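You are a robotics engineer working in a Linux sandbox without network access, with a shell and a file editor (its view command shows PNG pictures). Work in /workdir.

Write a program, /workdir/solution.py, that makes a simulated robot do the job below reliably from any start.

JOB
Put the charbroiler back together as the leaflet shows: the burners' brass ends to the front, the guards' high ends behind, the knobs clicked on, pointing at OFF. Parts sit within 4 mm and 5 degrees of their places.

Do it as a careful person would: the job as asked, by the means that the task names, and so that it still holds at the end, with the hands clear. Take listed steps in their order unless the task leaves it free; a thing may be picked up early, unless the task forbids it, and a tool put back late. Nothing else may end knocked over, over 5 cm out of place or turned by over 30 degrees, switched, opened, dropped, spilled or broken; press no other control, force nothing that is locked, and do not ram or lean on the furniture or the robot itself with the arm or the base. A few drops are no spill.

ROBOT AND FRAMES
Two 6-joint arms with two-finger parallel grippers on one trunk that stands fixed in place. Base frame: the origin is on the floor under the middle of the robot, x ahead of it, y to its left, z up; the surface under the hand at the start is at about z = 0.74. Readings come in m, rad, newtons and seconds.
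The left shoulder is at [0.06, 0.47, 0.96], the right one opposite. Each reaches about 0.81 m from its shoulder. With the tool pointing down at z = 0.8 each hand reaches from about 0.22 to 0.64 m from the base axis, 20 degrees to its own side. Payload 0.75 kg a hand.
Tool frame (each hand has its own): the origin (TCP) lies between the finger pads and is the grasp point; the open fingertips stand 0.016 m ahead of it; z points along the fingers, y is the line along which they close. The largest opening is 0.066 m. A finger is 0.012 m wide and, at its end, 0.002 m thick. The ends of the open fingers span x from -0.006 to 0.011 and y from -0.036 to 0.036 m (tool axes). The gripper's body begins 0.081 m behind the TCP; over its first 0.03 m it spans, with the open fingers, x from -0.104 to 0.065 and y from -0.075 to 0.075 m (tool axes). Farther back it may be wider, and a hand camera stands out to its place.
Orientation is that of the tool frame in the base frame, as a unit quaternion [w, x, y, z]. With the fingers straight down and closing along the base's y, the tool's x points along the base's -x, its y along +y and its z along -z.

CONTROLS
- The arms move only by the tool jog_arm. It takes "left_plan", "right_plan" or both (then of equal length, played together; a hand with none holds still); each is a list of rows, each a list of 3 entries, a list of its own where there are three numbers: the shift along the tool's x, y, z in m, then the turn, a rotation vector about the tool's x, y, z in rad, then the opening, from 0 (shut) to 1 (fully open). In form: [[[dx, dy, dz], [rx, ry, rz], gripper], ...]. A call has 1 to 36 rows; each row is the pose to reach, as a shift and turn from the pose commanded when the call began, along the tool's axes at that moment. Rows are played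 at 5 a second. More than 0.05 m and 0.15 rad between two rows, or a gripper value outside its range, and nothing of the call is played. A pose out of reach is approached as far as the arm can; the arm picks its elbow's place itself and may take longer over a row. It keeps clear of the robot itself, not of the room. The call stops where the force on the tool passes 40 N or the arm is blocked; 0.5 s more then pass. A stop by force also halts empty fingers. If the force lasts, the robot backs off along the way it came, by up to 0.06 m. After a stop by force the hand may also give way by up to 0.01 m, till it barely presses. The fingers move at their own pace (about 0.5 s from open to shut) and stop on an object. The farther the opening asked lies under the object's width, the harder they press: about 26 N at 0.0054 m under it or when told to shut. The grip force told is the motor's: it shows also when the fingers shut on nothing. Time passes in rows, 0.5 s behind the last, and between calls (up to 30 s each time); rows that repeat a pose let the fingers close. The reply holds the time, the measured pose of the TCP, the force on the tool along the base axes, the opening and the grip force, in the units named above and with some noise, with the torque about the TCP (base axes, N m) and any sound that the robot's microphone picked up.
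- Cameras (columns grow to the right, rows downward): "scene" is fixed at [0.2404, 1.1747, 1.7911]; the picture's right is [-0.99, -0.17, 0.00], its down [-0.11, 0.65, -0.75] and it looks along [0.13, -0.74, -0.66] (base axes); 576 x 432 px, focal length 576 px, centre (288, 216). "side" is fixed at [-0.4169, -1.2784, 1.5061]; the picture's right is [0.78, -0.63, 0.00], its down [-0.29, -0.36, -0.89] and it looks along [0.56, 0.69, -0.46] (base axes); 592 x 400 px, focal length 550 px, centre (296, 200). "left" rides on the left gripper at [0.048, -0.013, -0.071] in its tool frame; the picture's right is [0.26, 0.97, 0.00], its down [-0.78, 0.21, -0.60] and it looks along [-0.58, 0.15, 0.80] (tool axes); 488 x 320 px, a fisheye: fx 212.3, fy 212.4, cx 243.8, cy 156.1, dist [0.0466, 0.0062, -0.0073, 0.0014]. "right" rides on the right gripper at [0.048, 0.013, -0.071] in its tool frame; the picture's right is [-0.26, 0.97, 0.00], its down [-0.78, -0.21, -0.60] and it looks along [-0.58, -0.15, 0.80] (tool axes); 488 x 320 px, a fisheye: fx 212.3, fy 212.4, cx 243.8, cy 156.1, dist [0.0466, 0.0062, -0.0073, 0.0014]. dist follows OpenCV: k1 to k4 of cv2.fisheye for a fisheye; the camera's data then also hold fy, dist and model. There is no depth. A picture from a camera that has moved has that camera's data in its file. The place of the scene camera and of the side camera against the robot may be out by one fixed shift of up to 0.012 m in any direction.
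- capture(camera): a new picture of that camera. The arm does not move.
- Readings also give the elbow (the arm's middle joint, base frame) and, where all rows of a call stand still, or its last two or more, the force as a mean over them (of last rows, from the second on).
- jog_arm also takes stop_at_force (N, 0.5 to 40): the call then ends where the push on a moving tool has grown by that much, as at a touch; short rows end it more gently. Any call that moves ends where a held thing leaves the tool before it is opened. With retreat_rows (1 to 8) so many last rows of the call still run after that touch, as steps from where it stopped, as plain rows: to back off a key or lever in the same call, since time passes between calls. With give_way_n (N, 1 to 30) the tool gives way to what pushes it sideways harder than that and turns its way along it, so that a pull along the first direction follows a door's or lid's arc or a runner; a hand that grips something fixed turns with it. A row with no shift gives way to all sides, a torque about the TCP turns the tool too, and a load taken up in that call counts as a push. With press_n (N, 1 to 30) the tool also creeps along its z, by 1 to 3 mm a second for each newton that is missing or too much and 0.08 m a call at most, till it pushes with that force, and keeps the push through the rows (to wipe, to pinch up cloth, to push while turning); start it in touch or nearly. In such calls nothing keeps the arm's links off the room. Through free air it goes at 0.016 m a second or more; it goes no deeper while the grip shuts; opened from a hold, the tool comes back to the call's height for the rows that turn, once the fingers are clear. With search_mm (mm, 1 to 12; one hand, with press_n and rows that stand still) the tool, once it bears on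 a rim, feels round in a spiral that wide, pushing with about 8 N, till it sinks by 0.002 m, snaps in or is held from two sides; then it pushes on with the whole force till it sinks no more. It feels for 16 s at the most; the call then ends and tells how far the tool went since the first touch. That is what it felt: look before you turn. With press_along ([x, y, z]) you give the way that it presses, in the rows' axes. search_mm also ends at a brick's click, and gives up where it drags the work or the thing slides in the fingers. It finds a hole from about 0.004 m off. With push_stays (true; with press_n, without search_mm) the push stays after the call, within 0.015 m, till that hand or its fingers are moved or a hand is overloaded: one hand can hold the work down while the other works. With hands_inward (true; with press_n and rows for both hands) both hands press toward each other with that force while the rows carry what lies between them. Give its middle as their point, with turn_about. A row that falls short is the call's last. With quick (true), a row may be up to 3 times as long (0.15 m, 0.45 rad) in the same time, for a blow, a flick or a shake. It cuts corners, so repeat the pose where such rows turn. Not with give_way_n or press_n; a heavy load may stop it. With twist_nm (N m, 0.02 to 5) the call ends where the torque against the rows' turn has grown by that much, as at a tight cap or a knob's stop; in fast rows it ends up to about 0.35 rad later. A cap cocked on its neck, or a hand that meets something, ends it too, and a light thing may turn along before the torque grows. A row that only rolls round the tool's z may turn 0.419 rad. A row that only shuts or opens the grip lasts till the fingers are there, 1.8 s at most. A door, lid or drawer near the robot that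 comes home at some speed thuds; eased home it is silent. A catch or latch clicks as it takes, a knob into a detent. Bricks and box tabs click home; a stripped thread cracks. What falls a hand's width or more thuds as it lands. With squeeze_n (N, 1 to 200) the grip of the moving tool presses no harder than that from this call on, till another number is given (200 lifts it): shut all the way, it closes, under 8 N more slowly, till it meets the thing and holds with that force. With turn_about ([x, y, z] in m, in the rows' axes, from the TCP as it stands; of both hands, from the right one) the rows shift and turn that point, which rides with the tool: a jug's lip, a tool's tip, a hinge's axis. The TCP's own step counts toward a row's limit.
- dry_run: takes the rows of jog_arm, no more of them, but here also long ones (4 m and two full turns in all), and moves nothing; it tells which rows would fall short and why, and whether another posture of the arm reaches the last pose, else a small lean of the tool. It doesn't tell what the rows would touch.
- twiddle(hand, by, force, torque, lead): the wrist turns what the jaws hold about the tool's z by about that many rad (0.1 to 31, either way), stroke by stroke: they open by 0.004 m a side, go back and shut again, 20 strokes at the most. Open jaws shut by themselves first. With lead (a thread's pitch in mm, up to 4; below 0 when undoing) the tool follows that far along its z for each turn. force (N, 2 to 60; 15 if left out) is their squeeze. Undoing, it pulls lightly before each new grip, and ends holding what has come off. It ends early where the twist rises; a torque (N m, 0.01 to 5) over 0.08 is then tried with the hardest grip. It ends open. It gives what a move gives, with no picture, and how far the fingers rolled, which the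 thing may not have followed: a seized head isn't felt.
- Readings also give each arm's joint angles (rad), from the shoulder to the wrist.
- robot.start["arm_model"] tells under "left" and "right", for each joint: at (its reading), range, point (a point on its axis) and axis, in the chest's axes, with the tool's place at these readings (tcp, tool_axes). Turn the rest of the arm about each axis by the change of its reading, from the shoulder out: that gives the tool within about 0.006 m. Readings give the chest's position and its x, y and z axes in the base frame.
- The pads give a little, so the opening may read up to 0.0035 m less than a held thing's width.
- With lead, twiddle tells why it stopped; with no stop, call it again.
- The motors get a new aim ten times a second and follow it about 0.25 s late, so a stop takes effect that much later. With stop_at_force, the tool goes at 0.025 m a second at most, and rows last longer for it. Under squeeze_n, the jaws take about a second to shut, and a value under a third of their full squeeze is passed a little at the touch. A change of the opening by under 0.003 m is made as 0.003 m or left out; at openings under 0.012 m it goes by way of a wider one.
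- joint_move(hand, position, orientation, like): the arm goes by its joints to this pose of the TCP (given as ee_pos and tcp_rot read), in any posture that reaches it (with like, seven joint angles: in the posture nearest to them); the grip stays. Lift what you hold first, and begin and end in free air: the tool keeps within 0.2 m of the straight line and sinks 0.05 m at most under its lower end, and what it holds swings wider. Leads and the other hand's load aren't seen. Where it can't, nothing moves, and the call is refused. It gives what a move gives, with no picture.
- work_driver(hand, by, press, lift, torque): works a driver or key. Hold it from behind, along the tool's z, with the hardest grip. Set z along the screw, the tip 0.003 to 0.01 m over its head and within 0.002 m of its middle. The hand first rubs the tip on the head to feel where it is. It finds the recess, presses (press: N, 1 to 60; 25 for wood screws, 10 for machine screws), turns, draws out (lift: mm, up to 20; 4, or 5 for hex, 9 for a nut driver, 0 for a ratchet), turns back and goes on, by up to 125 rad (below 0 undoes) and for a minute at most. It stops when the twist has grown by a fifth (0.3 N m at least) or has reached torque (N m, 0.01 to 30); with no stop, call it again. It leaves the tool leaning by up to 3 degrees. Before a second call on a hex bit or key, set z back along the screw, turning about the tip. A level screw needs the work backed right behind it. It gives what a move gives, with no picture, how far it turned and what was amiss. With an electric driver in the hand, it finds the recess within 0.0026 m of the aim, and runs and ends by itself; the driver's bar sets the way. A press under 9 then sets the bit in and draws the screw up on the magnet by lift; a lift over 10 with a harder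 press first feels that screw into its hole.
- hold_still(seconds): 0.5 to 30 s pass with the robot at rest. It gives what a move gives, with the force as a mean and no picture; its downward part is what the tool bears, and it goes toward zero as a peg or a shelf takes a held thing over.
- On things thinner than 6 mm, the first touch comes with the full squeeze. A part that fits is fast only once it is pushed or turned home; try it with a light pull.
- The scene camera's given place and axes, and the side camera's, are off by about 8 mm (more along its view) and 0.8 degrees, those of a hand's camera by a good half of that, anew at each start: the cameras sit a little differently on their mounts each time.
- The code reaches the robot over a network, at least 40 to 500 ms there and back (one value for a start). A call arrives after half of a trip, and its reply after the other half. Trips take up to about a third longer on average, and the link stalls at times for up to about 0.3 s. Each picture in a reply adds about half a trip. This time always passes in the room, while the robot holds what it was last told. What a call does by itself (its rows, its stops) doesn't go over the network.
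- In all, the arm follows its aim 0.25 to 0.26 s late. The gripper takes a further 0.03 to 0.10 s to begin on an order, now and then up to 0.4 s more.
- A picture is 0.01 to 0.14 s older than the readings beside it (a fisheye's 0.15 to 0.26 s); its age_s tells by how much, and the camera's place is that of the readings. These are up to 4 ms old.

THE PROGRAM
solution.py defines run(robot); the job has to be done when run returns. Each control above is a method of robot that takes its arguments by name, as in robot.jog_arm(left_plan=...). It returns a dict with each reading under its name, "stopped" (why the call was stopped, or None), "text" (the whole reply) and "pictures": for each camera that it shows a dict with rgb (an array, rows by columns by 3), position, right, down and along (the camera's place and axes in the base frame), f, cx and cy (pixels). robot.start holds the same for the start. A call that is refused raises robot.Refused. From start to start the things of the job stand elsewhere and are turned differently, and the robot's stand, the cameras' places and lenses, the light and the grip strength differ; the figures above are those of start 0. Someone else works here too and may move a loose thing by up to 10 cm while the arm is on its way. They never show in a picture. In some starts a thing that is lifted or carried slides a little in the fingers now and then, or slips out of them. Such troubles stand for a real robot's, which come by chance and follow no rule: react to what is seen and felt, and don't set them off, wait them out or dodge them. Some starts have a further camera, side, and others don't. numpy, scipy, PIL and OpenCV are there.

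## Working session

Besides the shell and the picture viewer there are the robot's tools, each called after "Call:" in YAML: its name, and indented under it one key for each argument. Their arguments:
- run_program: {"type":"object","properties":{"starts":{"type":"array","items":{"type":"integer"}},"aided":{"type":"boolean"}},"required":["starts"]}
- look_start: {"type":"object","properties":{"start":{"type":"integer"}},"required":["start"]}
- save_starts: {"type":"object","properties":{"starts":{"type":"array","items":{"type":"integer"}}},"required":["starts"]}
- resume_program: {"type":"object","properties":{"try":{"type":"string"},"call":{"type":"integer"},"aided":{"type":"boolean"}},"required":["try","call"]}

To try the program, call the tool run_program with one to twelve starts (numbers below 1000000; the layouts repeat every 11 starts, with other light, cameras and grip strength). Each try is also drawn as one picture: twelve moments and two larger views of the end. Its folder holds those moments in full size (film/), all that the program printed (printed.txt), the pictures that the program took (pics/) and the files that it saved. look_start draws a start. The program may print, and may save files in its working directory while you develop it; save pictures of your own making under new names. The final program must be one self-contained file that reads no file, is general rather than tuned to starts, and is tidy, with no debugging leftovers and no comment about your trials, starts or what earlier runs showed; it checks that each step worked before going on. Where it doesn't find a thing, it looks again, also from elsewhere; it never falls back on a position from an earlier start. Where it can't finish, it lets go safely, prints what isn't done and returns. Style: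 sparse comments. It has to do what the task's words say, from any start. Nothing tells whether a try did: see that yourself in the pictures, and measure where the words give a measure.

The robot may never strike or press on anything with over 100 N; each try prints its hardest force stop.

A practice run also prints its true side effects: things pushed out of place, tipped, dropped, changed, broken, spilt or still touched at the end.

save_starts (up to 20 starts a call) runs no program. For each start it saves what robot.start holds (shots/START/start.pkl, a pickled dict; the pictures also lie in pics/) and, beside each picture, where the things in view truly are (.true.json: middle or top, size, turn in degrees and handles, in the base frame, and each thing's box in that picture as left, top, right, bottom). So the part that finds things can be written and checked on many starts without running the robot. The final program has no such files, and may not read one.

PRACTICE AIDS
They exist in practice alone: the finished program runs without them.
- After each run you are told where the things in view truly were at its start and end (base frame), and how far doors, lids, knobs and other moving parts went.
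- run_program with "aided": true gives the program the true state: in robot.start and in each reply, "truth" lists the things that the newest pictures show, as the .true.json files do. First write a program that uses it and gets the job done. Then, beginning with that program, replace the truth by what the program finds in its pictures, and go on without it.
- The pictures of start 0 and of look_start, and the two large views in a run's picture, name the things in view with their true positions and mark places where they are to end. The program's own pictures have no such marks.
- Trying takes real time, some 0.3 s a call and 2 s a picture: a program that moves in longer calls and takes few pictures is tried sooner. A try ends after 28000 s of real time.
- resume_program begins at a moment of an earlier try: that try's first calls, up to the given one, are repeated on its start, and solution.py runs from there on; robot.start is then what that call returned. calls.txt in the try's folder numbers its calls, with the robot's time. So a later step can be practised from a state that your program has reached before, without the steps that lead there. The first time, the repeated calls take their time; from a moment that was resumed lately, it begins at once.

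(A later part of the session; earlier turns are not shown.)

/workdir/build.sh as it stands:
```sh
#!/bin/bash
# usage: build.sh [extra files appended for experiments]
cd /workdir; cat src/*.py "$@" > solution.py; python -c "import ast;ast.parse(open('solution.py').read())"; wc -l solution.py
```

```bash
cd /workdir && cat dev/dbg.py && ./build.sh dev/dbg.py && cat lg.sh && cat t67.py
```

```text
# ======== development hooks
import pickle, time, traceback
np.set_printoptions(precision=1, suppress=True, linewidth=200)
KNAME = {'tube burner': 'burner', 'flame radiant': 'radiant', 'cast iron grate': 'grate', 'splash guard': 'guard', 'grease trough': 'trough', 'gas knob': 'knob'}
class Spy:
    def __init__(s, robot): s.r, s.start, s.Refused, s.n, s.truth, s.last, s.t = robot, robot.start, robot.Refused, 0, robot.start.get('truth'), robot.start, 0
    def __getattr__(s, name):
        def call(**kw):
            s.n += 1
            r = getattr(s.r, name)(**kw)
            if name == 'capture': s.truth, s.raw = r.get('truth'), r['pictures'][kw['camera']]
            else:
                s.last, s.t = r, r.get('time_s', s.t)
                extra = [l for l in r['text'].split('\n') if any(w in l.lower() for w in ('sound', 'heard', 'click', 'thud', 'reach', 'short', 'left the', 'slid'))]
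                if r.get('stopped') or extra or 'press_n' in kw and name == 'jog_arm': log('!!', name, r.get('stopped'), ' / '.join(l for l in r['text'].split('\n') if not l.startswith(('left_', 'right_', 'chest', 'time_s')))[:330])
            return r
        return call
SPY = None; W = np.eye(4); DUMP = []; JOB = None
def log(*a): print('%4d' % SPY.n, *a, flush=True, file=OUT)
def true_poses():
    return [(KNAME[t['name']], flat(t['centre'][0], t['centre'][1], (t['yaw'] + (0 if t['name'] == 'grease trough' else 90)) * DEG, t['foot_top_z'][0]), t) for t in SPY.truth or [] if t['name'] in KNAME]
def versus(part):
    c = [(norm((inv(W) @ T)[:3, 3] - part.pose[:3, 3]), inv(W) @ T, t) for k, T, t in true_poses() if k == part.kind.name]
    if not c: return ''
    d, T, t = min(c, key=lambda x: x[0])
    if d > .06: return 'true: none near'
    T = min((T @ u for u in part.kind.turns), key=lambda U: norm(U - part.pose))
    mid = carry(part.pose, (part.kind.shape.low + part.kind.shape.high) / 2)
    e = (np.r_[T[:2, 3], t['centre'][2]] - mid) @ rz(yaw_of(part.pose))
    return 'true-mine %s yaw %.1f' % (e / MM, wrap(yaw_of(T) - yaw_of(part.pose)) / DEG)
def desc(s):
    G = s.grasp; rel = inv(s.spot.pose) @ s.pose
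    return '%s p%.0f r%.0f o%.0f w%.0f t%.0f z%.0f op%.1f h%.0f' % (s.arm.hand[0], np.arcsin(G[2, 0]) / DEG, np.arcsin(G[2, 1]) / DEG, carry(G, FINGERTIP - (0, 0, .004))[0] / MM, s.width / MM, np.arcsin(rel[2, 1]) / DEG, rel[2, 3] / MM, (s.opening - s.width) / 2 / MM, s.hover / MM)
def hook(cls, name):
    def deco(f):
        old = getattr(cls, name); setattr(cls, name, lambda *a, **k: f(old, *a, **k))
    return deco
def tw(T): d = untwist(T); return np.r_[d[:3] / MM, d[3:] / DEG]
FITS = []
@hook(Fit, '__init__')
def _(old, s, pic, shape, guess, cov, *a, **k):
    old(s, pic, shape, guess, cov, *a, **k); FITS.append((shape, s, guess)); del FITS[:-30]
@hook(Job, 'survey')
def _(old, job):
    global W, JOB
    JOB = job; old(job); b = job.bench
    log('survey', {k.name: b.missing(k) for k in KINDS if b.missing(k)}, 'body', b.body[:2, 3] / MM, '%.2f' % (yaw_of(b.body) / DEG), 'cpu %.0f' % time.process_time())
    tr = [(KNAME[t['name']], np.array(t['centre'][:2])) for t in SPY.start.get('truth') or [] if t['name'] in KNAME]
    if tr:
        pairs = [(p.pose[:2, 3], min((c for k, c in tr if k == p.kind.name), key=lambda c: norm(c - p.pose[:2, 3]), default=np.zeros(2))) for p in b.parts]
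        A, B = map(np.array, zip(*[(a, c) for a, c in pairs if norm(a - c) < .04] or pairs))
        a, c = A - A.mean(0), B - B.mean(0); yaw = np.arctan2((a[:, 0] * c[:, 1] - a[:, 1] * c[:, 0]).sum(), (a * c).sum())
        W = frame(np.r_[B.mean(0) - rz(yaw)[:2, :2] @ A.mean(0), 0], rz(yaw))
        log('W', tw(W), 'rms %.1f' % (np.sqrt(((A @ W[:2, :2].T + W[:2, 3] - B) ** 2).mean()) / MM), 'true body', (W @ b.body)[:2, 3] / MM, '%.2f' % (yaw_of(W @ b.body) / DEG))
TARGET = None
@hook(Bench, 'look')
def _(old, b, arm, *a, **k):
    before, held = arm.tool(), arm.held; del FITS[:]
    v = old(b, arm, *a, **k)
    f = [f for s, f, g in FITS if s is BODY]
    txt = 'look ' + ('body n%d s%.2f' % (f[-1].count, f[-1].support) if f else '') + ' dtool %s' % tw(inv(before) @ arm.tool())
    if arm.part:
        f = [f for s, f, g in FITS if s is arm.part.kind.shape]
        if f: txt += ' | load s%.2f/%d d%s' % (arm.load_support, len(f), tw(inv(PADS) @ arm.held @ inv(held) @ PADS))
        if TARGET is not None: m = arm.part.kind.misfit(arm.part.pose, TARGET) / MM; txt += ' | x%.1f y%.1f,%.1f z%.1f,%.1f' % (m[:, 0].mean(), *m[:, 1], *m[:, 2])
        txt += ' ' + versus(arm.part)
    log(txt)
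    DUMP.append(dict(n=SPY.n, raw=SPY.raw, hand=arm.hand, q=arm.q, camera=v.camera, cov=v.cov, mount=arm.mount, opening=arm.opening, held=arm.held, load=b.parts.index(arm.part) if arm.part else None, body=b.body, parts=[(gname(p.kind), p.pose, p.seat) for p in b.parts], truth=SPY.truth, W=W))
    return v
@hook(Bench, 'measure')
def _(old, b, part, *a, **k):
    before = part.pose; del FITS[:]
    ok = old(b, part, *a, **k); f = max((f for s, f, g in FITS if s is part.kind.shape), key=lambda f: f.merit)
    log('measure', part.kind.name, bool(ok), 'n%d s%.2f' % (f.count, f.support), 'd', tw(inv(before) @ part.pose), versus(part)); return ok
@hook(Plan, '__init__')
def _(old, P, b, part, *a, **k):
    t = time.process_time(); old(P, b, part, *a, **k)
    log('PLAN', gname(part.kind), (part.pose[:3, 3] / MM).round(), 'cost %.1f %.1fs' % (P.cost, time.process_time() - t), 'seat', P.steps[-1].spot.seat if P.steps else None, ' | '.join(desc(s) for s in P.steps))
@hook(Job, 'put')
def _(old, job, part, stance):
    global TARGET
    TARGET = stance.pose
    try: return old(job, part, stance)
    finally: TARGET = None
@hook(Arm, 'set_fingers')
def _(old, arm, w, *a, **k):
    before = arm.tool(); old(arm, w, *a, **k)
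    if w == 0 or arm.part: log('fingers %.1f -> %.1f' % (w / MM, arm.opening / MM), 'F%.0f' % SPY.last[arm.hand + '_gripper_force'], 'moved', tw(inv(before) @ arm.tool()))
@hook(Arm, 'creep')
def _(old, arm, goal, point=None, *a, **k):
    old(arm, goal, point, *a, **k)
    p = goal[:3, 3] if point is None else point
    if VERBOSE: log('  creep err', (carry(arm.tool() @ inv(goal), p) - p) / MM, untwist(arm.tool() @ inv(goal))[3:] / DEG)
MOVES = []
@hook(Arm, 'move')
def _(old, arm, path, pace=FAST, touching=False):
    q0, c0, side = arm.q, unchain(arm.command), arm.play.side
    try: old(arm, path, pace, touching)
    except Halted: snap('halt', hand=arm.hand, q0=q0, path=path); raise
    MOVES.append(dict(n=SPY.n, t=SPY.t, hand=arm.hand, q0=q0, c0=c0, side0=side, side=arm.play.side, path=np.array(path), c=unchain(arm.command), q=arm.q, pace=pace, rest=0, free=not touching, load=arm.part and arm.part.kind.name, held=arm.held, force=SPY.last[arm.hand + '_wrist_force']))
@hook(Rake, '__init__')
def _(old, r, b, part, berth):
    old(r, b, part, berth); log('RAKE', part.kind.name, (tw(inv(r.places[0]) @ r.places[-1])[[0, 1, 5]], r.opening, r.gripping, 'roll %.0f' % (np.arcsin(r.tools[0][2, 1]) / DEG)) if r.tools else None, [round(np.arccos(-T[2, 2]) / DEG) for T in r.tools])
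def gname(k): return k.name + ("" if k.upright is k else str(k.upright.fallen.index(k)))
GUISES = {gname(g): g for k in KINDS for g in [k] + k.fallen}
def snap(why, **more):
    b = JOB.bench
    arms = [{k: v for k, v in a.__dict__.items() if k not in ('robot', 'play', 'part', 'sights')} for a in b.arms]
    SNAPS.append(dict(n=SPY.n, why=why, body=b.body, far=b.far, wide=b.wide, parts=[(gname(p.kind), p.pose, p.seat, p.level, p.home) for p in b.parts], arms=arms, loads=[b.parts.index(a.part) if a.part in b.parts else None for a in b.arms], more=[(copy.deepcopy(a.play.__dict__), list(a.sights)) for a in b.arms], rested=[p.rested for p in b.parts], **more))
SNAPS = []
old_route = find_route
def find_route(bench, arm, goal, *a, **k):
    t = time.process_time()
    try: r = old_route(bench, arm, goal, *a, **k)
    except Halted: snap('route', hand=arm.hand, goal=goal); raise
    if time.process_time() - t > 3: log('slow route %.1f' % (time.process_time() - t))
    return r
@hook(Job, 'recover')
def _(old, job, trouble):
    log('TROUBLE', trouble); snap('trouble', lost=job.bench.parts.index(trouble.part) if isinstance(trouble, Lost) else None); old(job, trouble)
@hook(Job, 'sits')
def _(old, job, part, arm):
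    wanted = part.pose; ok = old(job, part, arm)
    log('SITS' if ok else 'MISSEATED', part.kind.name, tw(inv(wanted) @ part.pose), versus(part)); return ok
@hook(Job, 'advance')
def _(old, job, kind):
    snap('advance'); old(job, kind)
@hook(Bench, 'search_table')
def _(old, b, *a, **k):
    n = len(b.parts); old(b, *a, **k)
    log('search', len(b.parts) - n, 'found; missing', {k.name: b.missing(k) for k in KINDS if b.missing(k)}, [(p.kind.name, (p.pose[:2, 3] / MM).round(), versus(p)) for p in b.parts[n:]] if n else '')
@hook(Bench, 'measure_across')
def _(old, b, arm, view):
    held = arm.held; del FITS[:]; old(b, arm, view); f = FITS[-1][1]
    m = arm.part.kind.misfit(arm.part.pose, TARGET) / MM
    log('across n%d s%.2f' % (f.count, f.support), 'd', tw(inv(PADS) @ arm.held @ inv(held) @ PADS), '| x%.1f y%.1f,%.1f z%.1f,%.1f' % (m[:, 0].mean(), *m[:, 1], *m[:, 2]), versus(arm.part))
@hook(Bench, 'search_near')
def _(old, b, *a, **k):
    n = len(b.parts); old(b, *a, **k)
    log('search near', [(gname(p.kind), (p.pose[:3, 3] / MM).round(), p.level, versus(p)) for p in b.parts[n:]])
@hook(Job, 'install')
def _(old, job, kind):
    return old(job, kind) if not ONLY or kind.name in ONLY else True
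def report():
    if not JOB or JOB.bench.body is None: return
    b = JOB.bench
    print('seated', ''.join(str(sum(p.seat is not None for p in b.parts if p.kind is k)) for k in KINDS), 'calls', SPY.n, 'sim %.0f cpu %.0f' % (SPY.t, time.process_time()))
ONLY = ()
VERBOSE = True
main = run
def run(robot):
    global SPY
    SPY = Spy(robot)
    global OUT
    OUT = open('log.txt', 'w')
    try: main(SPY)
    except Exception: print(traceback.format_exc()[-600:]); log(traceback.format_exc())
    log('END sim %.0f s cpu %.0f s' % (SPY.t, time.process_time()))
    report(); pickle.dump(dict(snaps=SNAPS, start={k: v for k, v in robot.start.items() if k != 'pictures'}, W=W), open('snaps.pkl', 'wb'))
    pickle.dump(DUMP, open('dump.pkl', 'wb')); pickle.dump(MOVES, open('moves.pkl', 'wb'))
2510 solution.py
#!/bin/bash
# usage: lg.sh run  -> key events
grep -E "PLAN|RAKE|TROUBLE|SITS|MISSEATED|!!|search|survey|Error|slow|END" /workdir/runs/$1/log.txt | cut -c1-${2:-170}
exec(open('t19.py').read().split("if __name__=='__main__':")[0])
import glob,re
np.set_printoptions(precision=0,suppress=True,linewidth=200)
for f in sorted(glob.glob('runs/0[34][0-9]_start*/log.txt')):
    run=f.split('/')[1]
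    if run<'033': continue
    L=open(f).read().split('\n')
    try: S=pickle.load(open('runs/%s/snaps.pkl'%run,'rb'))['snaps']
    except Exception: continue
    for i,l in enumerate(L):
        m=re.match(r' *(\d+) TROUBLE a (\w+) slipped out',l)
        if not m: continue
        n=int(m[1]); s=[s for s in S if s['why']=='trouble' and s['n']==n]
        if not s: continue
        s=s[0]; p=s['parts'][s['lost']]; r=s['rested'][s['lost']] if 'rested' in s else p[4] if p[4] is not None else p[1]
        row=re.search(r'row (\d+)',' '.join(L[i-2:i]))
        after=[x for x in L[i+1:] if 'search near' in x or 'END' in x]
        res=next((x for x in after if 'search near [(' in x),after[-1]) if 'search near [(' in ' '.join(after[:2]) else 'NOT FOUND'
        res=re.sub(r"\s+"," ",res); res=re.sub(r".*array|true-mine|'|\)\]","",res)
        print(run[:3],run[9:],n,m[2],'row',row and row[1],'at',p[1][:3,3]/MM,'up %.0f away %.0f'%((p[1]-r)[2,3]/MM,norm((p[1]-r)[:2,3])/MM),'->',res[:62])
```

Call:
run_program:
  starts: [99,100,101,102,103,104,105,106,107,108,109]
  aided: true

```text
start 99: the program ran to its end; ended at 1833 s after 924 calls; force stops 0; side effects: none; picture: runs/049_start99/film.png
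truly, at the start (base frame, m): tube burner middle [0.237, 0.181, 0.752], turned -20.0 degrees; flame radiant middle [0.477, 0.206, 0.753], turned -3.0 degrees; tube burner middle [0.328, 0.224, 0.752], turned -9.0 degrees; flame radiant middle [0.56, 0.234, 0.753], turned 1.0 degrees; tube burner middle [0.406, 0.188, 0.752], turned 3.0 degrees; flame radiant middle [0.652, 0.233, 0.753], turned -169.0 degrees; cast iron grate middle [0.282, -0.463, 0.752], turned 10.0 degrees; cast iron grate middle [0.38, -0.46, 0.752], turned 0.0 degrees; cast iron grate middle [0.472, -0.457, 0.752], turned -2.0 degrees; cast iron grate middle [0.615, -0.457, 0.752], turned 2.0 degrees; cast iron grate middle [0.743, -0.365, 0.752], turned -160.0 degrees; splash guard middle [0.389, 0.393, 0.781], turned -93.0 degrees; splash guard middle [0.561, 0.514, 0.781], turned 57.0 degrees; grease trough middle [0.542, -0.752, 0.76], turned 164.0 degrees; gas knob middle [0.332, -0.68, 0.755], turned -136.0 degrees; gas knob middle [0.392, -0.64, 0.755], turned -90.0 degrees
truly, at the end (base frame, m): tube burner middle [0.52, -0.12, 0.802], turned -90.0 degrees; flame radiant middle [0.521, -0.219, 0.835], turned -90.0 degrees; tube burner middle [0.52, -0.02, 0.802], turned -90.0 degrees; flame radiant middle [0.521, -0.021, 0.835], turned 90.0 degrees; tube burner middle [0.52, -0.221, 0.802], turned -90.0 degrees; flame radiant middle [0.52, -0.121, 0.835], turned -90.0 degrees; cast iron grate middle [0.521, -0.24, 0.868], turned 90.0 degrees; cast iron grate middle [0.52, 0.0, 0.868], turned -90.0 degrees; cast iron grate middle [0.521, -0.18, 0.868], turned 90.0 degrees; cast iron grate middle [0.521, -0.059, 0.868], turned 90.0 degrees; cast iron grate middle [0.521, -0.121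, 0.868], turned -90.0 degrees; splash guard middle [0.519, 0.039, 0.927], turned -90.0 degrees; splash guard middle [0.521, -0.279, 0.927], turned -90.0 degrees; grease trough middle [0.353, -0.121, 0.82], turned -90.0 degrees; gas knob middle [0.288, -0.12, 0.836], turned -91.0 degrees; gas knob middle [0.288, -0.22, 0.836], turned -90.0 degrees
a guard is not where it was seen
all parts are in place
seated 335213 calls 924 sim 1833 cpu 283

start 100: the program ran to its end; ended at 2185 s after 976 calls; force stops 0; side effects: none; picture: runs/049_start100/film.png
truly, at the start (base frame, m): tube burner middle [0.245, 0.263, 0.752], turned 27.0 degrees; flame radiant middle [0.474, 0.268, 0.753], turned -2.0 degrees; tube burner middle [0.343, 0.282, 0.752], turned -4.0 degrees; flame radiant middle [0.598, 0.252, 0.753], turned -4.0 degrees; tube burner middle [0.412, 0.251, 0.752], turned -1.0 degrees; flame radiant middle [0.678, 0.281, 0.753], turned 0.0 degrees; cast iron grate middle [0.263, -0.386, 0.752], turned 16.0 degrees; cast iron grate middle [0.374, -0.42, 0.752], turned -1.0 degrees; cast iron grate middle [0.467, -0.388, 0.752], turned 8.0 degrees; cast iron grate middle [0.573, -0.45, 0.752], turned 4.0 degrees; cast iron grate middle [0.698, -0.442, 0.752], turned 14.0 degrees; splash guard middle [0.441, 0.417, 0.781], turned -91.0 degrees; splash guard middle [0.367, 0.533, 0.781], turned -92.0 degrees; grease trough middle [0.625, -0.686, 0.76], turned -145.0 degrees; gas knob middle [0.267, -0.552, 0.755], turned -175.0 degrees; gas knob middle [0.35, -0.628, 0.755], turned -92.0 degrees
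truly, at the end (base frame, m): tube burner middle [0.519, -0.069, 0.802], turned -90.0 degrees; flame radiant middle [0.521, -0.169, 0.835], turned 90.0 degrees; tube burner middle [0.52, 0.031, 0.802], turned -90.0 degrees; flame radiant middle [0.52, 0.03, 0.835], turned 90.0 degrees; tube burner middle [0.519, -0.169, 0.802], turned -90.0 degrees; flame radiant middle [0.52, -0.071, 0.835], turned -90.0 degrees; cast iron grate middle [0.52, -0.191, 0.868], turned 90.0 degrees; cast iron grate middle [0.52, -0.009, 0.868], turned -90.0 degrees; cast iron grate middle [0.521, 0.05, 0.868], turned 90.0 degrees; cast iron grate middle [0.521, -0.13, 0.868], turned 90.0 degrees; cast iron grate middle [0.52, -0.07, 0.868], turned 90.0 degrees; splash guard middle [0.521, 0.089, 0.927], turned -90.0 degrees; splash guard middle [0.521, -0.229, 0.927], turned -90.0 degrees; grease trough middle [0.354, -0.07, 0.82], turned -90.0 degrees; gas knob middle [0.288, 0.03, 0.836], turned -90.0 degrees; gas knob middle [0.288, -0.17, 0.836], turned -90.0 degrees
the fingers did not get down beside a radiant
a grate is not where it was seen
all parts are in place
seated 335213 calls 976 sim 2185 cpu 315

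start 101: the program ran to its end; ended at 2113 s after 913 calls; force stops 0; side effects: none; picture: runs/049_start101/film.png
truly, at the start (base frame, m): tube burner middle [0.272, 0.256, 0.752], turned 3.0 degrees; flame radiant middle [0.53, 0.305, 0.753], turned 0.0 degrees; tube burner middle [0.367, 0.326, 0.752], turned 20.0 degrees; flame radiant middle [0.615, 0.333, 0.753], turned 5.0 degrees; tube burner middle [0.46, 0.319, 0.752], turned 3.0 degrees; flame radiant middle [0.692, 0.31, 0.753], turned 0.0 degrees; cast iron grate middle [0.331, -0.361, 0.752], turned 2.0 degrees; cast iron grate middle [0.431, -0.348, 0.752], turned -5.0 degrees; cast iron grate middle [0.529, -0.345, 0.752], turned 1.0 degrees; cast iron grate middle [0.628, -0.352, 0.752], turned -5.0 degrees; cast iron grate middle [0.762, -0.427, 0.752], turned 26.0 degrees; splash guard middle [0.467, 0.497, 0.781], turned -85.0 degrees; splash guard middle [0.473, 0.629, 0.781], turned 111.0 degrees; grease trough middle [0.663, -0.637, 0.76], turned -1.0 degrees; gas knob middle [0.323, -0.551, 0.755], turned -104.0 degrees; gas knob middle [0.457, -0.526, 0.755], turned -109.0 degrees
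truly, at the end (base frame, m): flame radiant middle [0.569, 0.079, 0.835], turned 90.0 degrees; tube burner middle [0.569, -0.12, 0.802], turned -90.0 degrees; flame radiant middle [0.569, -0.12, 0.835], turned -90.0 degrees; tube burner middle [0.57, -0.021, 0.802], turned -90.0 degrees; flame radiant middle [0.571, -0.021, 0.835], turned -90.0 degrees; cast iron grate middle [0.57, -0.142, 0.868], turned 90.0 degrees; cast iron grate middle [0.571, 0.1, 0.868], turned 90.0 degrees; cast iron grate middle [0.571, -0.081, 0.868], turned -90.0 degrees; cast iron grate middle [0.571, 0.041, 0.868], turned 90.0 degrees; cast iron grate middle [0.571, -0.02, 0.868], turned 90.0 degrees; splash guard middle [0.571, -0.179, 0.927], turned -90.0 degrees; splash guard middle [0.571, 0.139, 0.927], turned -90.0 degrees; grease trough middle [0.406, -0.019, 0.82], turned 90.0 degrees; gas knob middle [0.338, -0.12, 0.836], turned -90.0 degrees; gas knob middle [0.338, -0.02, 0.836], turned -90.0 degrees; gas knob middle [0.338, 0.08, 0.836], turned -90.0 degrees
the right arm was stopped
all parts are in place
seated 335213 calls 913 sim 2113 cpu 309

start 102: the program ran to its end; ended at 2213 s after 1131 calls; force stops 0; side effects: none; picture: runs/049_start102/film.png
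truly, at the start (base frame, m): tube burner middle [0.25, 0.279, 0.752], turned 4.0 degrees; flame radiant middle [0.479, 0.31, 0.753], turned -4.0 degrees; tube burner middle [0.338, 0.29, 0.752], turned 7.0 degrees; flame radiant middle [0.562, 0.313, 0.753], turned 3.0 degrees; tube burner middle [0.4, 0.328, 0.752], turned -5.0 degrees; flame radiant middle [0.7, 0.314, 0.753], turned -170.0 degrees; cast iron grate middle [0.245, -0.357, 0.752], turned 9.0 degrees; cast iron grate middle [0.381, -0.367, 0.752], turned 5.0 degrees; cast iron grate middle [0.475, -0.338, 0.752], turned 1.0 degrees; cast iron grate middle [0.586, -0.339, 0.752], turned -2.0 degrees; cast iron grate middle [0.75, -0.237, 0.752], turned -178.0 degrees; splash guard middle [0.456, 0.465, 0.781], turned -92.0 degrees; splash guard middle [0.404, 0.566, 0.781], turned -107.0 degrees; grease trough middle [0.67, -0.588, 0.76], turned -28.0 degrees; gas knob middle [0.287, -0.523, 0.755], turned 56.0 degrees; gas knob middle [0.362, -0.54, 0.755], turned -63.0 degrees
truly, at the end (base frame, m): tube burner middle [0.52, -0.021, 0.802], turned -90.0 degrees; flame radiant middle [0.519, 0.079, 0.835], turned -90.0 degrees; tube burner middle [0.519, 0.08, 0.802], turned -91.0 degrees; flame radiant middle [0.52, -0.12, 0.835], turned -90.0 degrees; tube burner middle [0.519, -0.12, 0.802], turned -90.0 degrees; flame radiant middle [0.52, -0.022, 0.835], turned 90.0 degrees; cast iron grate middle [0.521, -0.141, 0.868], turned 90.0 degrees; cast iron grate middle [0.521, 0.101, 0.868], turned 90.0 degrees; cast iron grate middle [0.521, -0.082, 0.868], turned 90.0 degrees; cast iron grate middle [0.519, 0.043, 0.868], turned 90.0 degrees; cast iron grate middle [0.521, -0.02, 0.868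], turned 90.0 degrees; splash guard middle [0.522, 0.139, 0.927], turned -90.0 degrees; splash guard middle [0.521, -0.179, 0.927], turned -90.0 degrees; grease trough middle [0.353, -0.021, 0.82], turned 90.0 degrees; gas knob middle [0.288, -0.02, 0.836], turned -90.0 degrees; gas knob middle [0.288, -0.12, 0.836], turned -90.0 degrees
a radiant is not where it was seen
a radiant does not hang right in the fingers
a grate keeps catching at an end
all parts are in place
seated 335213 calls 1131 sim 2213 cpu 331

start 103: the program ran to its end; ended at 2061 s after 954 calls; force stops 0; side effects: none; picture: runs/049_start103/film.png
truly, at the start (base frame, m): tube burner middle [0.266, 0.234, 0.752], turned -9.0 degrees; flame radiant middle [0.516, 0.248, 0.753], turned -2.0 degrees; tube burner middle [0.35, 0.264, 0.752], turned -10.0 degrees; flame radiant middle [0.609, 0.263, 0.753], turned -2.0 degrees; tube burner middle [0.435, 0.287, 0.752], turned 6.0 degrees; flame radiant middle [0.684, 0.277, 0.753], turned 3.0 degrees; cast iron grate middle [0.319, -0.398, 0.752], turned -14.0 degrees; cast iron grate middle [0.436, -0.408, 0.752], turned -5.0 degrees; cast iron grate middle [0.525, -0.411, 0.752], turned 0.0 degrees; cast iron grate middle [0.607, -0.384, 0.752], turned -3.0 degrees; cast iron grate middle [0.771, -0.473, 0.752], turned 153.0 degrees; splash guard middle [0.516, 0.425, 0.781], turned -93.0 degrees; splash guard middle [0.523, 0.554, 0.781], turned -98.0 degrees; grease trough middle [0.442, -0.672, 0.76], turned -166.0 degrees; gas knob middle [0.325, -0.561, 0.755], turned -91.0 degrees; gas knob middle [0.412, -0.587, 0.755], turned 176.0 degrees
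truly, at the end (base frame, m): tube burner middle [0.569, -0.072, 0.802], turned -90.0 degrees; flame radiant middle [0.569, -0.171, 0.835], turned -90.0 degrees; tube burner middle [0.571, -0.169, 0.802], turned -90.0 degrees; flame radiant middle [0.569, 0.028, 0.835], turned 90.0 degrees; tube burner middle [0.57, 0.03, 0.802], turned -91.0 degrees; flame radiant middle [0.571, -0.071, 0.835], turned -90.0 degrees; cast iron grate middle [0.571, -0.191, 0.868], turned 90.0 degrees; cast iron grate middle [0.571, 0.051, 0.868], turned 90.0 degrees; cast iron grate middle [0.571, -0.129, 0.868], turned -90.0 degrees; cast iron grate middle [0.571, -0.008, 0.868], turned 90.0 degrees; cast iron grate middle [0.571, -0.07, 0.868], turned 90.0 degrees; splash guard middle [0.571, -0.229, 0.927], turned -90.0 degrees; splash guard middle [0.571, 0.089, 0.927], turned -90.0 degrees; grease trough middle [0.404, -0.07, 0.82], turned -90.0 degrees; gas knob middle [0.338, -0.17, 0.836], turned -90.0 degrees; gas knob middle [0.338, 0.03, 0.836], turned -91.0 degrees
a grate slipped out of the fingers
the right arm was stopped
all parts are in place
seated 335213 calls 954 sim 2061 cpu 305

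start 104: the program ran to its end; ended at 1967 s after 941 calls; force stops 0; side effects: none; picture: runs/049_start104/film.png
truly, at the start (base frame, m): tube burner middle [0.264, 0.413, 0.752], turned 11.0 degrees; flame radiant middle [0.47, 0.36, 0.753], turned 0.0 degrees; tube burner middle [0.337, 0.391, 0.752], turned -1.0 degrees; flame radiant middle [0.563, 0.355, 0.753], turned -1.0 degrees; tube burner middle [0.39, 0.332, 0.752], turned 7.0 degrees; flame radiant middle [0.658, 0.344, 0.753], turned -2.0 degrees; cast iron grate middle [0.257, -0.324, 0.752], turned -14.0 degrees; cast iron grate middle [0.378, -0.315, 0.752], turned 4.0 degrees; cast iron grate middle [0.474, -0.302, 0.752], turned -1.0 degrees; cast iron grate middle [0.555, -0.303, 0.752], turned 3.0 degrees; cast iron grate middle [0.697, -0.304, 0.752], turned 21.0 degrees; splash guard middle [0.457, 0.551, 0.781], turned -103.0 degrees; splash guard middle [0.439, 0.67, 0.781], turned -100.0 degrees; grease trough middle [0.698, -0.546, 0.76], turned 89.0 degrees; gas knob middle [0.334, -0.548, 0.755], turned -69.0 degrees; gas knob middle [0.397, -0.505, 0.755], turned -80.0 degrees
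truly, at the end (base frame, m): flame radiant middle [0.52, 0.128, 0.835], turned -90.0 degrees; tube burner middle [0.52, 0.029, 0.802], turned -90.0 degrees; flame radiant middle [0.519, -0.069, 0.835], turned -90.0 degrees; tube burner middle [0.519, 0.13, 0.802], turned -90.0 degrees; flame radiant middle [0.521, 0.031, 0.835], turned 90.0 degrees; cast iron grate middle [0.521, -0.09, 0.868], turned 90.0 degrees; cast iron grate middle [0.521, 0.151, 0.868], turned 90.0 degrees; cast iron grate middle [0.521, -0.031, 0.868], turned -90.0 degrees; cast iron grate middle [0.521, 0.091, 0.868], turned 90.0 degrees; cast iron grate middle [0.521, 0.029, 0.868], turned 90.0 degrees; splash guard middle [0.521, -0.129, 0.927], turned -90.0 degrees; splash guard middle [0.52, 0.189, 0.927], turned -90.0 degrees; grease trough middle [0.355, 0.031, 0.82], turned 90.0 degrees; gas knob middle [0.288, 0.03, 0.836], turned -90.0 degrees; gas knob middle [0.288, -0.07, 0.836], turned -90.0 degrees; gas knob middle [0.288, 0.13, 0.836], turned -90.0 degrees
a burner is not where it was seen
a grate slipped out of the fingers
all parts are in place
seated 335213 calls 941 sim 1967 cpu 347

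start 105: the program ran to its end; ended at 2202 s after 1015 calls; force stops 0; side effects: none; picture: runs/049_start105/film.png
truly, at the start (base frame, m): tube burner middle [0.263, 0.283, 0.752], turned 171.0 degrees; flame radiant middle [0.473, 0.283, 0.753], turned -1.0 degrees; tube burner middle [0.343, 0.322, 0.752], turned -2.0 degrees; flame radiant middle [0.548, 0.3, 0.753], turned -2.0 degrees; tube burner middle [0.405, 0.297, 0.752], turned 6.0 degrees; flame radiant middle [0.652, 0.382, 0.753], turned 12.0 degrees; cast iron grate middle [0.236, -0.345, 0.752], turned -1.0 degrees; cast iron grate middle [0.36, -0.356, 0.752], turned 8.0 degrees; cast iron grate middle [0.472, -0.344, 0.752], turned -7.0 degrees; cast iron grate middle [0.699, -0.322, 0.752], turned 93.0 degrees; cast iron grate middle [0.697, -0.423, 0.752], turned 97.0 degrees; splash guard middle [0.418, 0.48, 0.781], turned -93.0 degrees; splash guard middle [0.426, 0.543, 0.781], turned -89.0 degrees; grease trough middle [0.609, -0.603, 0.76], turned -15.0 degrees; gas knob middle [0.244, -0.509, 0.755], turned -144.0 degrees; gas knob middle [0.38, -0.572, 0.755], turned 119.0 degrees
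truly, at the end (base frame, m): tube burner middle [0.519, -0.02, 0.802], turned -90.0 degrees; flame radiant middle [0.52, 0.079, 0.835], turned -90.0 degrees; tube burner middle [0.521, 0.079, 0.802], turned -90.0 degrees; flame radiant middle [0.521, -0.119, 0.835], turned -90.0 degrees; tube burner middle [0.52, -0.121, 0.802], turned -90.0 degrees; flame radiant middle [0.52, -0.02, 0.835], turned 90.0 degrees; cast iron grate middle [0.52, -0.141, 0.868], turned 90.0 degrees; cast iron grate middle [0.521, -0.081, 0.868], turned 90.0 degrees; cast iron grate middle [0.52, 0.1, 0.868], turned 90.0 degrees; cast iron grate middle [0.521, -0.021, 0.868], turned 90.0 degrees; cast iron grate middle [0.52, 0.04, 0.868], turned -90.0 degrees; splash guard middle [0.521, 0.139, 0.927], turned -90.0 degrees; splash guard middle [0.521, -0.179, 0.927], turned -90.0 degrees; grease trough middle [0.353, -0.022, 0.82], turned 90.0 degrees; gas knob middle [0.288, 0.08, 0.836], turned -90.0 degrees; gas knob middle [0.288, -0.02, 0.836], turned -90.0 degrees
a radiant slipped out of the fingers
a grate is not where it was seen
a trough slipped out of the fingers
a trough does not hang right in the fingers
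all parts are in place
seated 335213 calls 1015 sim 2202 cpu 329

start 106: the program ran to its end; ended at 1473 s after 616 calls; force stops 0; side effects: none; picture: runs/049_start106/film.png
truly, at the start (base frame, m): tube burner middle [0.243, 0.202, 0.752], turned -1.0 degrees; flame radiant middle [0.525, 0.209, 0.753], turned 3.0 degrees; tube burner middle [0.397, 0.243, 0.752], turned 0.0 degrees; flame radiant middle [0.611, 0.183, 0.753], turned 5.0 degrees; tube burner middle [0.448, 0.224, 0.752], turned -5.0 degrees; flame radiant middle [0.702, 0.22, 0.753], turned -1.0 degrees; cast iron grate middle [0.33, -0.451, 0.752], turned 11.0 degrees; cast iron grate middle [0.433, -0.432, 0.752], turned 2.0 degrees; cast iron grate middle [0.514, -0.468, 0.752], turned -2.0 degrees; cast iron grate middle [0.62, -0.445, 0.752], turned -4.0 degrees; cast iron grate middle [0.769, -0.457, 0.752], turned -9.0 degrees; splash guard middle [0.568, 0.373, 0.781], turned -84.0 degrees; splash guard middle [0.467, 0.457, 0.781], turned -85.0 degrees; grease trough middle [0.588, -0.708, 0.76], turned -94.0 degrees; gas knob middle [0.283, -0.617, 0.755], turned 109.0 degrees; gas knob middle [0.423, -0.626, 0.755], turned -123.0 degrees
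truly, at the end (base frame, m): tube burner middle [0.568, -0.219, 0.802], turned -90.0 degrees; flame radiant middle [0.571, -0.219, 0.835], turned -90.0 degrees; tube burner middle [0.571, -0.119, 0.802], turned -90.0 degrees; flame radiant middle [0.57, -0.018, 0.835], turned -90.0 degrees; tube burner middle [0.57, -0.019, 0.802], turned -90.0 degrees; flame radiant middle [0.571, -0.122, 0.835], turned -90.0 degrees; cast iron grate middle [0.571, -0.241, 0.868], turned 90.0 degrees; cast iron grate middle [0.541, -0.055, 0.863], turned -84.0 degrees; cast iron grate middle [0.514, -0.468, 0.752], turned -2.0 degrees; cast iron grate middle [0.62, -0.445, 0.752], turned -4.0 degrees; cast iron grate middle [0.769, -0.457, 0.752], turned -9.0 degrees; splash guard middle [0.569, 0.372, 0.781], turned -84.0 degrees; splash guard middle [0.467, 0.457, 0.781], turned -85.0 degrees; grease trough middle [0.588, -0.708, 0.76], turned -94.0 degrees; gas knob middle [0.283, -0.617, 0.755], turned 109.0 degrees; gas knob middle [0.423, -0.626, 0.755], turned -123.0 degrees
a burner is not where it was seen
a grate slipped out of the fingers
a grate may lie unseen on the charbroiler
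not done: grates, guards, troughs, knobs
seated 331000 calls 616 sim 1472 cpu 365

start 107: the program ran to its end; ended at 2045 s after 961 calls; force stops 0; side effects: none; picture: runs/049_start107/film.png
truly, at the start (base frame, m): tube burner middle [0.307, 0.322, 0.752], turned 2.0 degrees; flame radiant middle [0.522, 0.364, 0.753], turned -5.0 degrees; tube burner middle [0.387, 0.345, 0.752], turned -4.0 degrees; flame radiant middle [0.604, 0.335, 0.753], turned 3.0 degrees; tube burner middle [0.449, 0.371, 0.752], turned 3.0 degrees; flame radiant middle [0.699, 0.343, 0.753], turned 6.0 degrees; cast iron grate middle [0.281, -0.293, 0.752], turned 164.0 degrees; cast iron grate middle [0.414, -0.3, 0.752], turned -3.0 degrees; cast iron grate middle [0.511, -0.307, 0.752], turned -5.0 degrees; cast iron grate middle [0.641, -0.29, 0.752], turned -164.0 degrees; cast iron grate middle [0.769, -0.313, 0.752], turned 9.0 degrees; splash guard middle [0.528, 0.517, 0.781], turned -90.0 degrees; splash guard middle [0.544, 0.64, 0.781], turned -130.0 degrees; grease trough middle [0.654, -0.486, 0.76], turned 176.0 degrees; gas knob middle [0.364, -0.475, 0.755], turned -72.0 degrees; gas knob middle [0.494, -0.549, 0.755], turned -112.0 degrees
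truly, at the end (base frame, m): tube burner middle [0.57, 0.129, 0.802], turned -90.0 degrees; flame radiant middle [0.571, 0.129, 0.835], turned -90.0 degrees; tube burner middle [0.569, -0.069, 0.802], turned -90.0 degrees; flame radiant middle [0.571, -0.069, 0.835], turned -90.0 degrees; tube burner middle [0.571, 0.031, 0.802], turned -90.0 degrees; flame radiant middle [0.57, 0.031, 0.835], turned 90.0 degrees; cast iron grate middle [0.57, -0.092, 0.868], turned -90.0 degrees; cast iron grate middle [0.571, 0.15, 0.868], turned 90.0 degrees; cast iron grate middle [0.571, -0.032, 0.868], turned -91.0 degrees; cast iron grate middle [0.571, 0.09, 0.868], turned -90.0 degrees; cast iron grate middle [0.57, 0.03, 0.868], turned 90.0 degrees; splash guard middle [0.571, 0.189, 0.927], turned -90.0 degrees; splash guard middle [0.571, -0.129, 0.927], turned -90.0 degrees; grease trough middle [0.405, 0.029, 0.82], turned -90.0 degrees; gas knob middle [0.338, -0.07, 0.836], turned -90.0 degrees; gas knob middle [0.338, 0.03, 0.836], turned -89.0 degrees
a burner is not where it was seen
a burner is not where it was seen
all parts are in place
seated 335213 calls 961 sim 2045 cpu 348

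start 108: the program ran to its end; ended at 1149 s after 512 calls; force stops 0; side effects: none; picture: runs/049_start108/film.png
truly, at the start (base frame, m): tube burner middle [0.259, 0.4, 0.752], turned 13.0 degrees; flame radiant middle [0.48, 0.339, 0.753], turned -1.0 degrees; tube burner middle [0.335, 0.333, 0.752], turned 2.0 degrees; flame radiant middle [0.556, 0.37, 0.753], turned -3.0 degrees; tube burner middle [0.4, 0.347, 0.752], turned -2.0 degrees; flame radiant middle [0.671, 0.358, 0.753], turned -3.0 degrees; cast iron grate middle [0.274, -0.329, 0.752], turned 1.0 degrees; cast iron grate middle [0.365, -0.306, 0.752], turned -5.0 degrees; cast iron grate middle [0.466, -0.286, 0.752], turned 4.0 degrees; cast iron grate middle [0.56, -0.31, 0.752], turned 0.0 degrees; cast iron grate middle [0.752, -0.357, 0.752], turned -88.0 degrees; splash guard middle [0.471, 0.527, 0.781], turned -91.0 degrees; splash guard middle [0.556, 0.594, 0.781], turned -81.0 degrees; grease trough middle [0.671, -0.553, 0.76], turned -131.0 degrees; gas knob middle [0.293, -0.532, 0.755], turned -43.0 degrees; gas knob middle [0.361, -0.515, 0.755], turned -108.0 degrees
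truly, at the end (base frame, m): tube burner middle [0.52, 0.129, 0.802], turned -90.0 degrees; flame radiant middle [0.49, 0.246, 0.752], turned 76.0 degrees; tube burner middle [0.52, -0.07, 0.802], turned -90.0 degrees; flame radiant middle [0.521, 0.129, 0.835], turned -90.0 degrees; tube burner middle [0.52, 0.03, 0.802], turned -90.0 degrees; flame radiant middle [0.521, -0.069, 0.835], turned -90.0 degrees; cast iron grate middle [0.274, -0.329, 0.752], turned 1.0 degrees; cast iron grate middle [0.365, -0.306, 0.752], turned -5.0 degrees; cast iron grate middle [0.466, -0.286, 0.752], turned 4.0 degrees; cast iron grate middle [0.56, -0.31, 0.752], turned 0.0 degrees; cast iron grate middle [0.752, -0.357, 0.752], turned -88.0 degrees; splash guard middle [0.471, 0.527, 0.781], turned -91.0 degrees; splash guard middle [0.556, 0.594, 0.781], turned -81.0 degrees; grease trough middle [0.671, -0.553, 0.76], turned -131.0 degrees; gas knob middle [0.293, -0.532, 0.755], turned -43.0 degrees; gas knob middle [0.361, -0.515, 0.755], turned -108.0 degrees
a radiant slipped out of the fingers
the fingers did not get down beside a radiant
the fingers missed a radiant
the fingers missed a radiant
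the fingers missed a radiant
a radiant slipped out of the fingers
the fingers missed a radiant
a radiant is not where it was seen
a radiant is not where it was seen
no radiant can be taken
not done: radiants, grates, guards, troughs, knobs
seated 320000 calls 512 sim 1149 cpu 308

start 109: the program ran to its end; ended at 1572 s after 788 calls; force stops 0; side effects: none; picture: runs/049_start109/film.png
truly, at the start (base frame, m): tube burner middle [0.253, 0.328, 0.752], turned 21.0 degrees; flame radiant middle [0.476, 0.312, 0.753], turned -5.0 degrees; tube burner middle [0.33, 0.31, 0.752], turned 0.0 degrees; flame radiant middle [0.565, 0.293, 0.753], turned 4.0 degrees; tube burner middle [0.395, 0.317, 0.752], turned 9.0 degrees; flame radiant middle [0.661, 0.279, 0.753], turned 1.0 degrees; cast iron grate middle [0.231, -0.341, 0.752], turned 10.0 degrees; cast iron grate middle [0.361, -0.356, 0.752], turned 8.0 degrees; cast iron grate middle [0.483, -0.349, 0.752], turned -2.0 degrees; cast iron grate middle [0.56, -0.36, 0.752], turned 0.0 degrees; cast iron grate middle [0.745, -0.377, 0.752], turned 53.0 degrees; splash guard middle [0.384, 0.483, 0.781], turned -92.0 degrees; splash guard middle [0.501, 0.576, 0.781], turned -92.0 degrees; grease trough middle [0.528, -0.652, 0.76], turned -165.0 degrees; gas knob middle [0.297, -0.572, 0.755], turned -158.0 degrees; gas knob middle [0.384, -0.552, 0.755], turned -92.0 degrees
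truly, at the end (base frame, m): tube burner middle [0.521, -0.021, 0.802], turned -90.0 degrees; flame radiant middle [0.519, 0.079, 0.835], turned -90.0 degrees; tube burner middle [0.519, 0.08, 0.802], turned -91.0 degrees; flame radiant middle [0.519, -0.12, 0.835], turned -90.0 degrees; tube burner middle [0.52, -0.12, 0.802], turned -89.0 degrees; flame radiant middle [0.52, -0.019, 0.835], turned 90.0 degrees; cast iron grate middle [0.521, -0.141, 0.868], turned -90.0 degrees; cast iron grate middle [0.521, 0.099, 0.868], turned 90.0 degrees; cast iron grate middle [0.521, -0.08, 0.868], turned -90.0 degrees; cast iron grate middle [0.52, 0.04, 0.868], turned 90.0 degrees; cast iron grate middle [0.52, -0.019, 0.868], turned 90.0 degrees; splash guard middle [0.521, 0.139, 0.927], turned -90.0 degrees; splash guard middle [0.501, 0.576, 0.781], turned -92.0 degrees; grease trough middle [0.528, -0.652, 0.76], turned -165.0 degrees; gas knob middle [0.297, -0.572, 0.755], turned -158.0 degrees; gas knob middle [0.384, -0.552, 0.755], turned -92.0 degrees
the right arm was stopped
a guard is missing
not done: guards, troughs, knobs
seated 335100 calls 788 sim 1572 cpu 290
```

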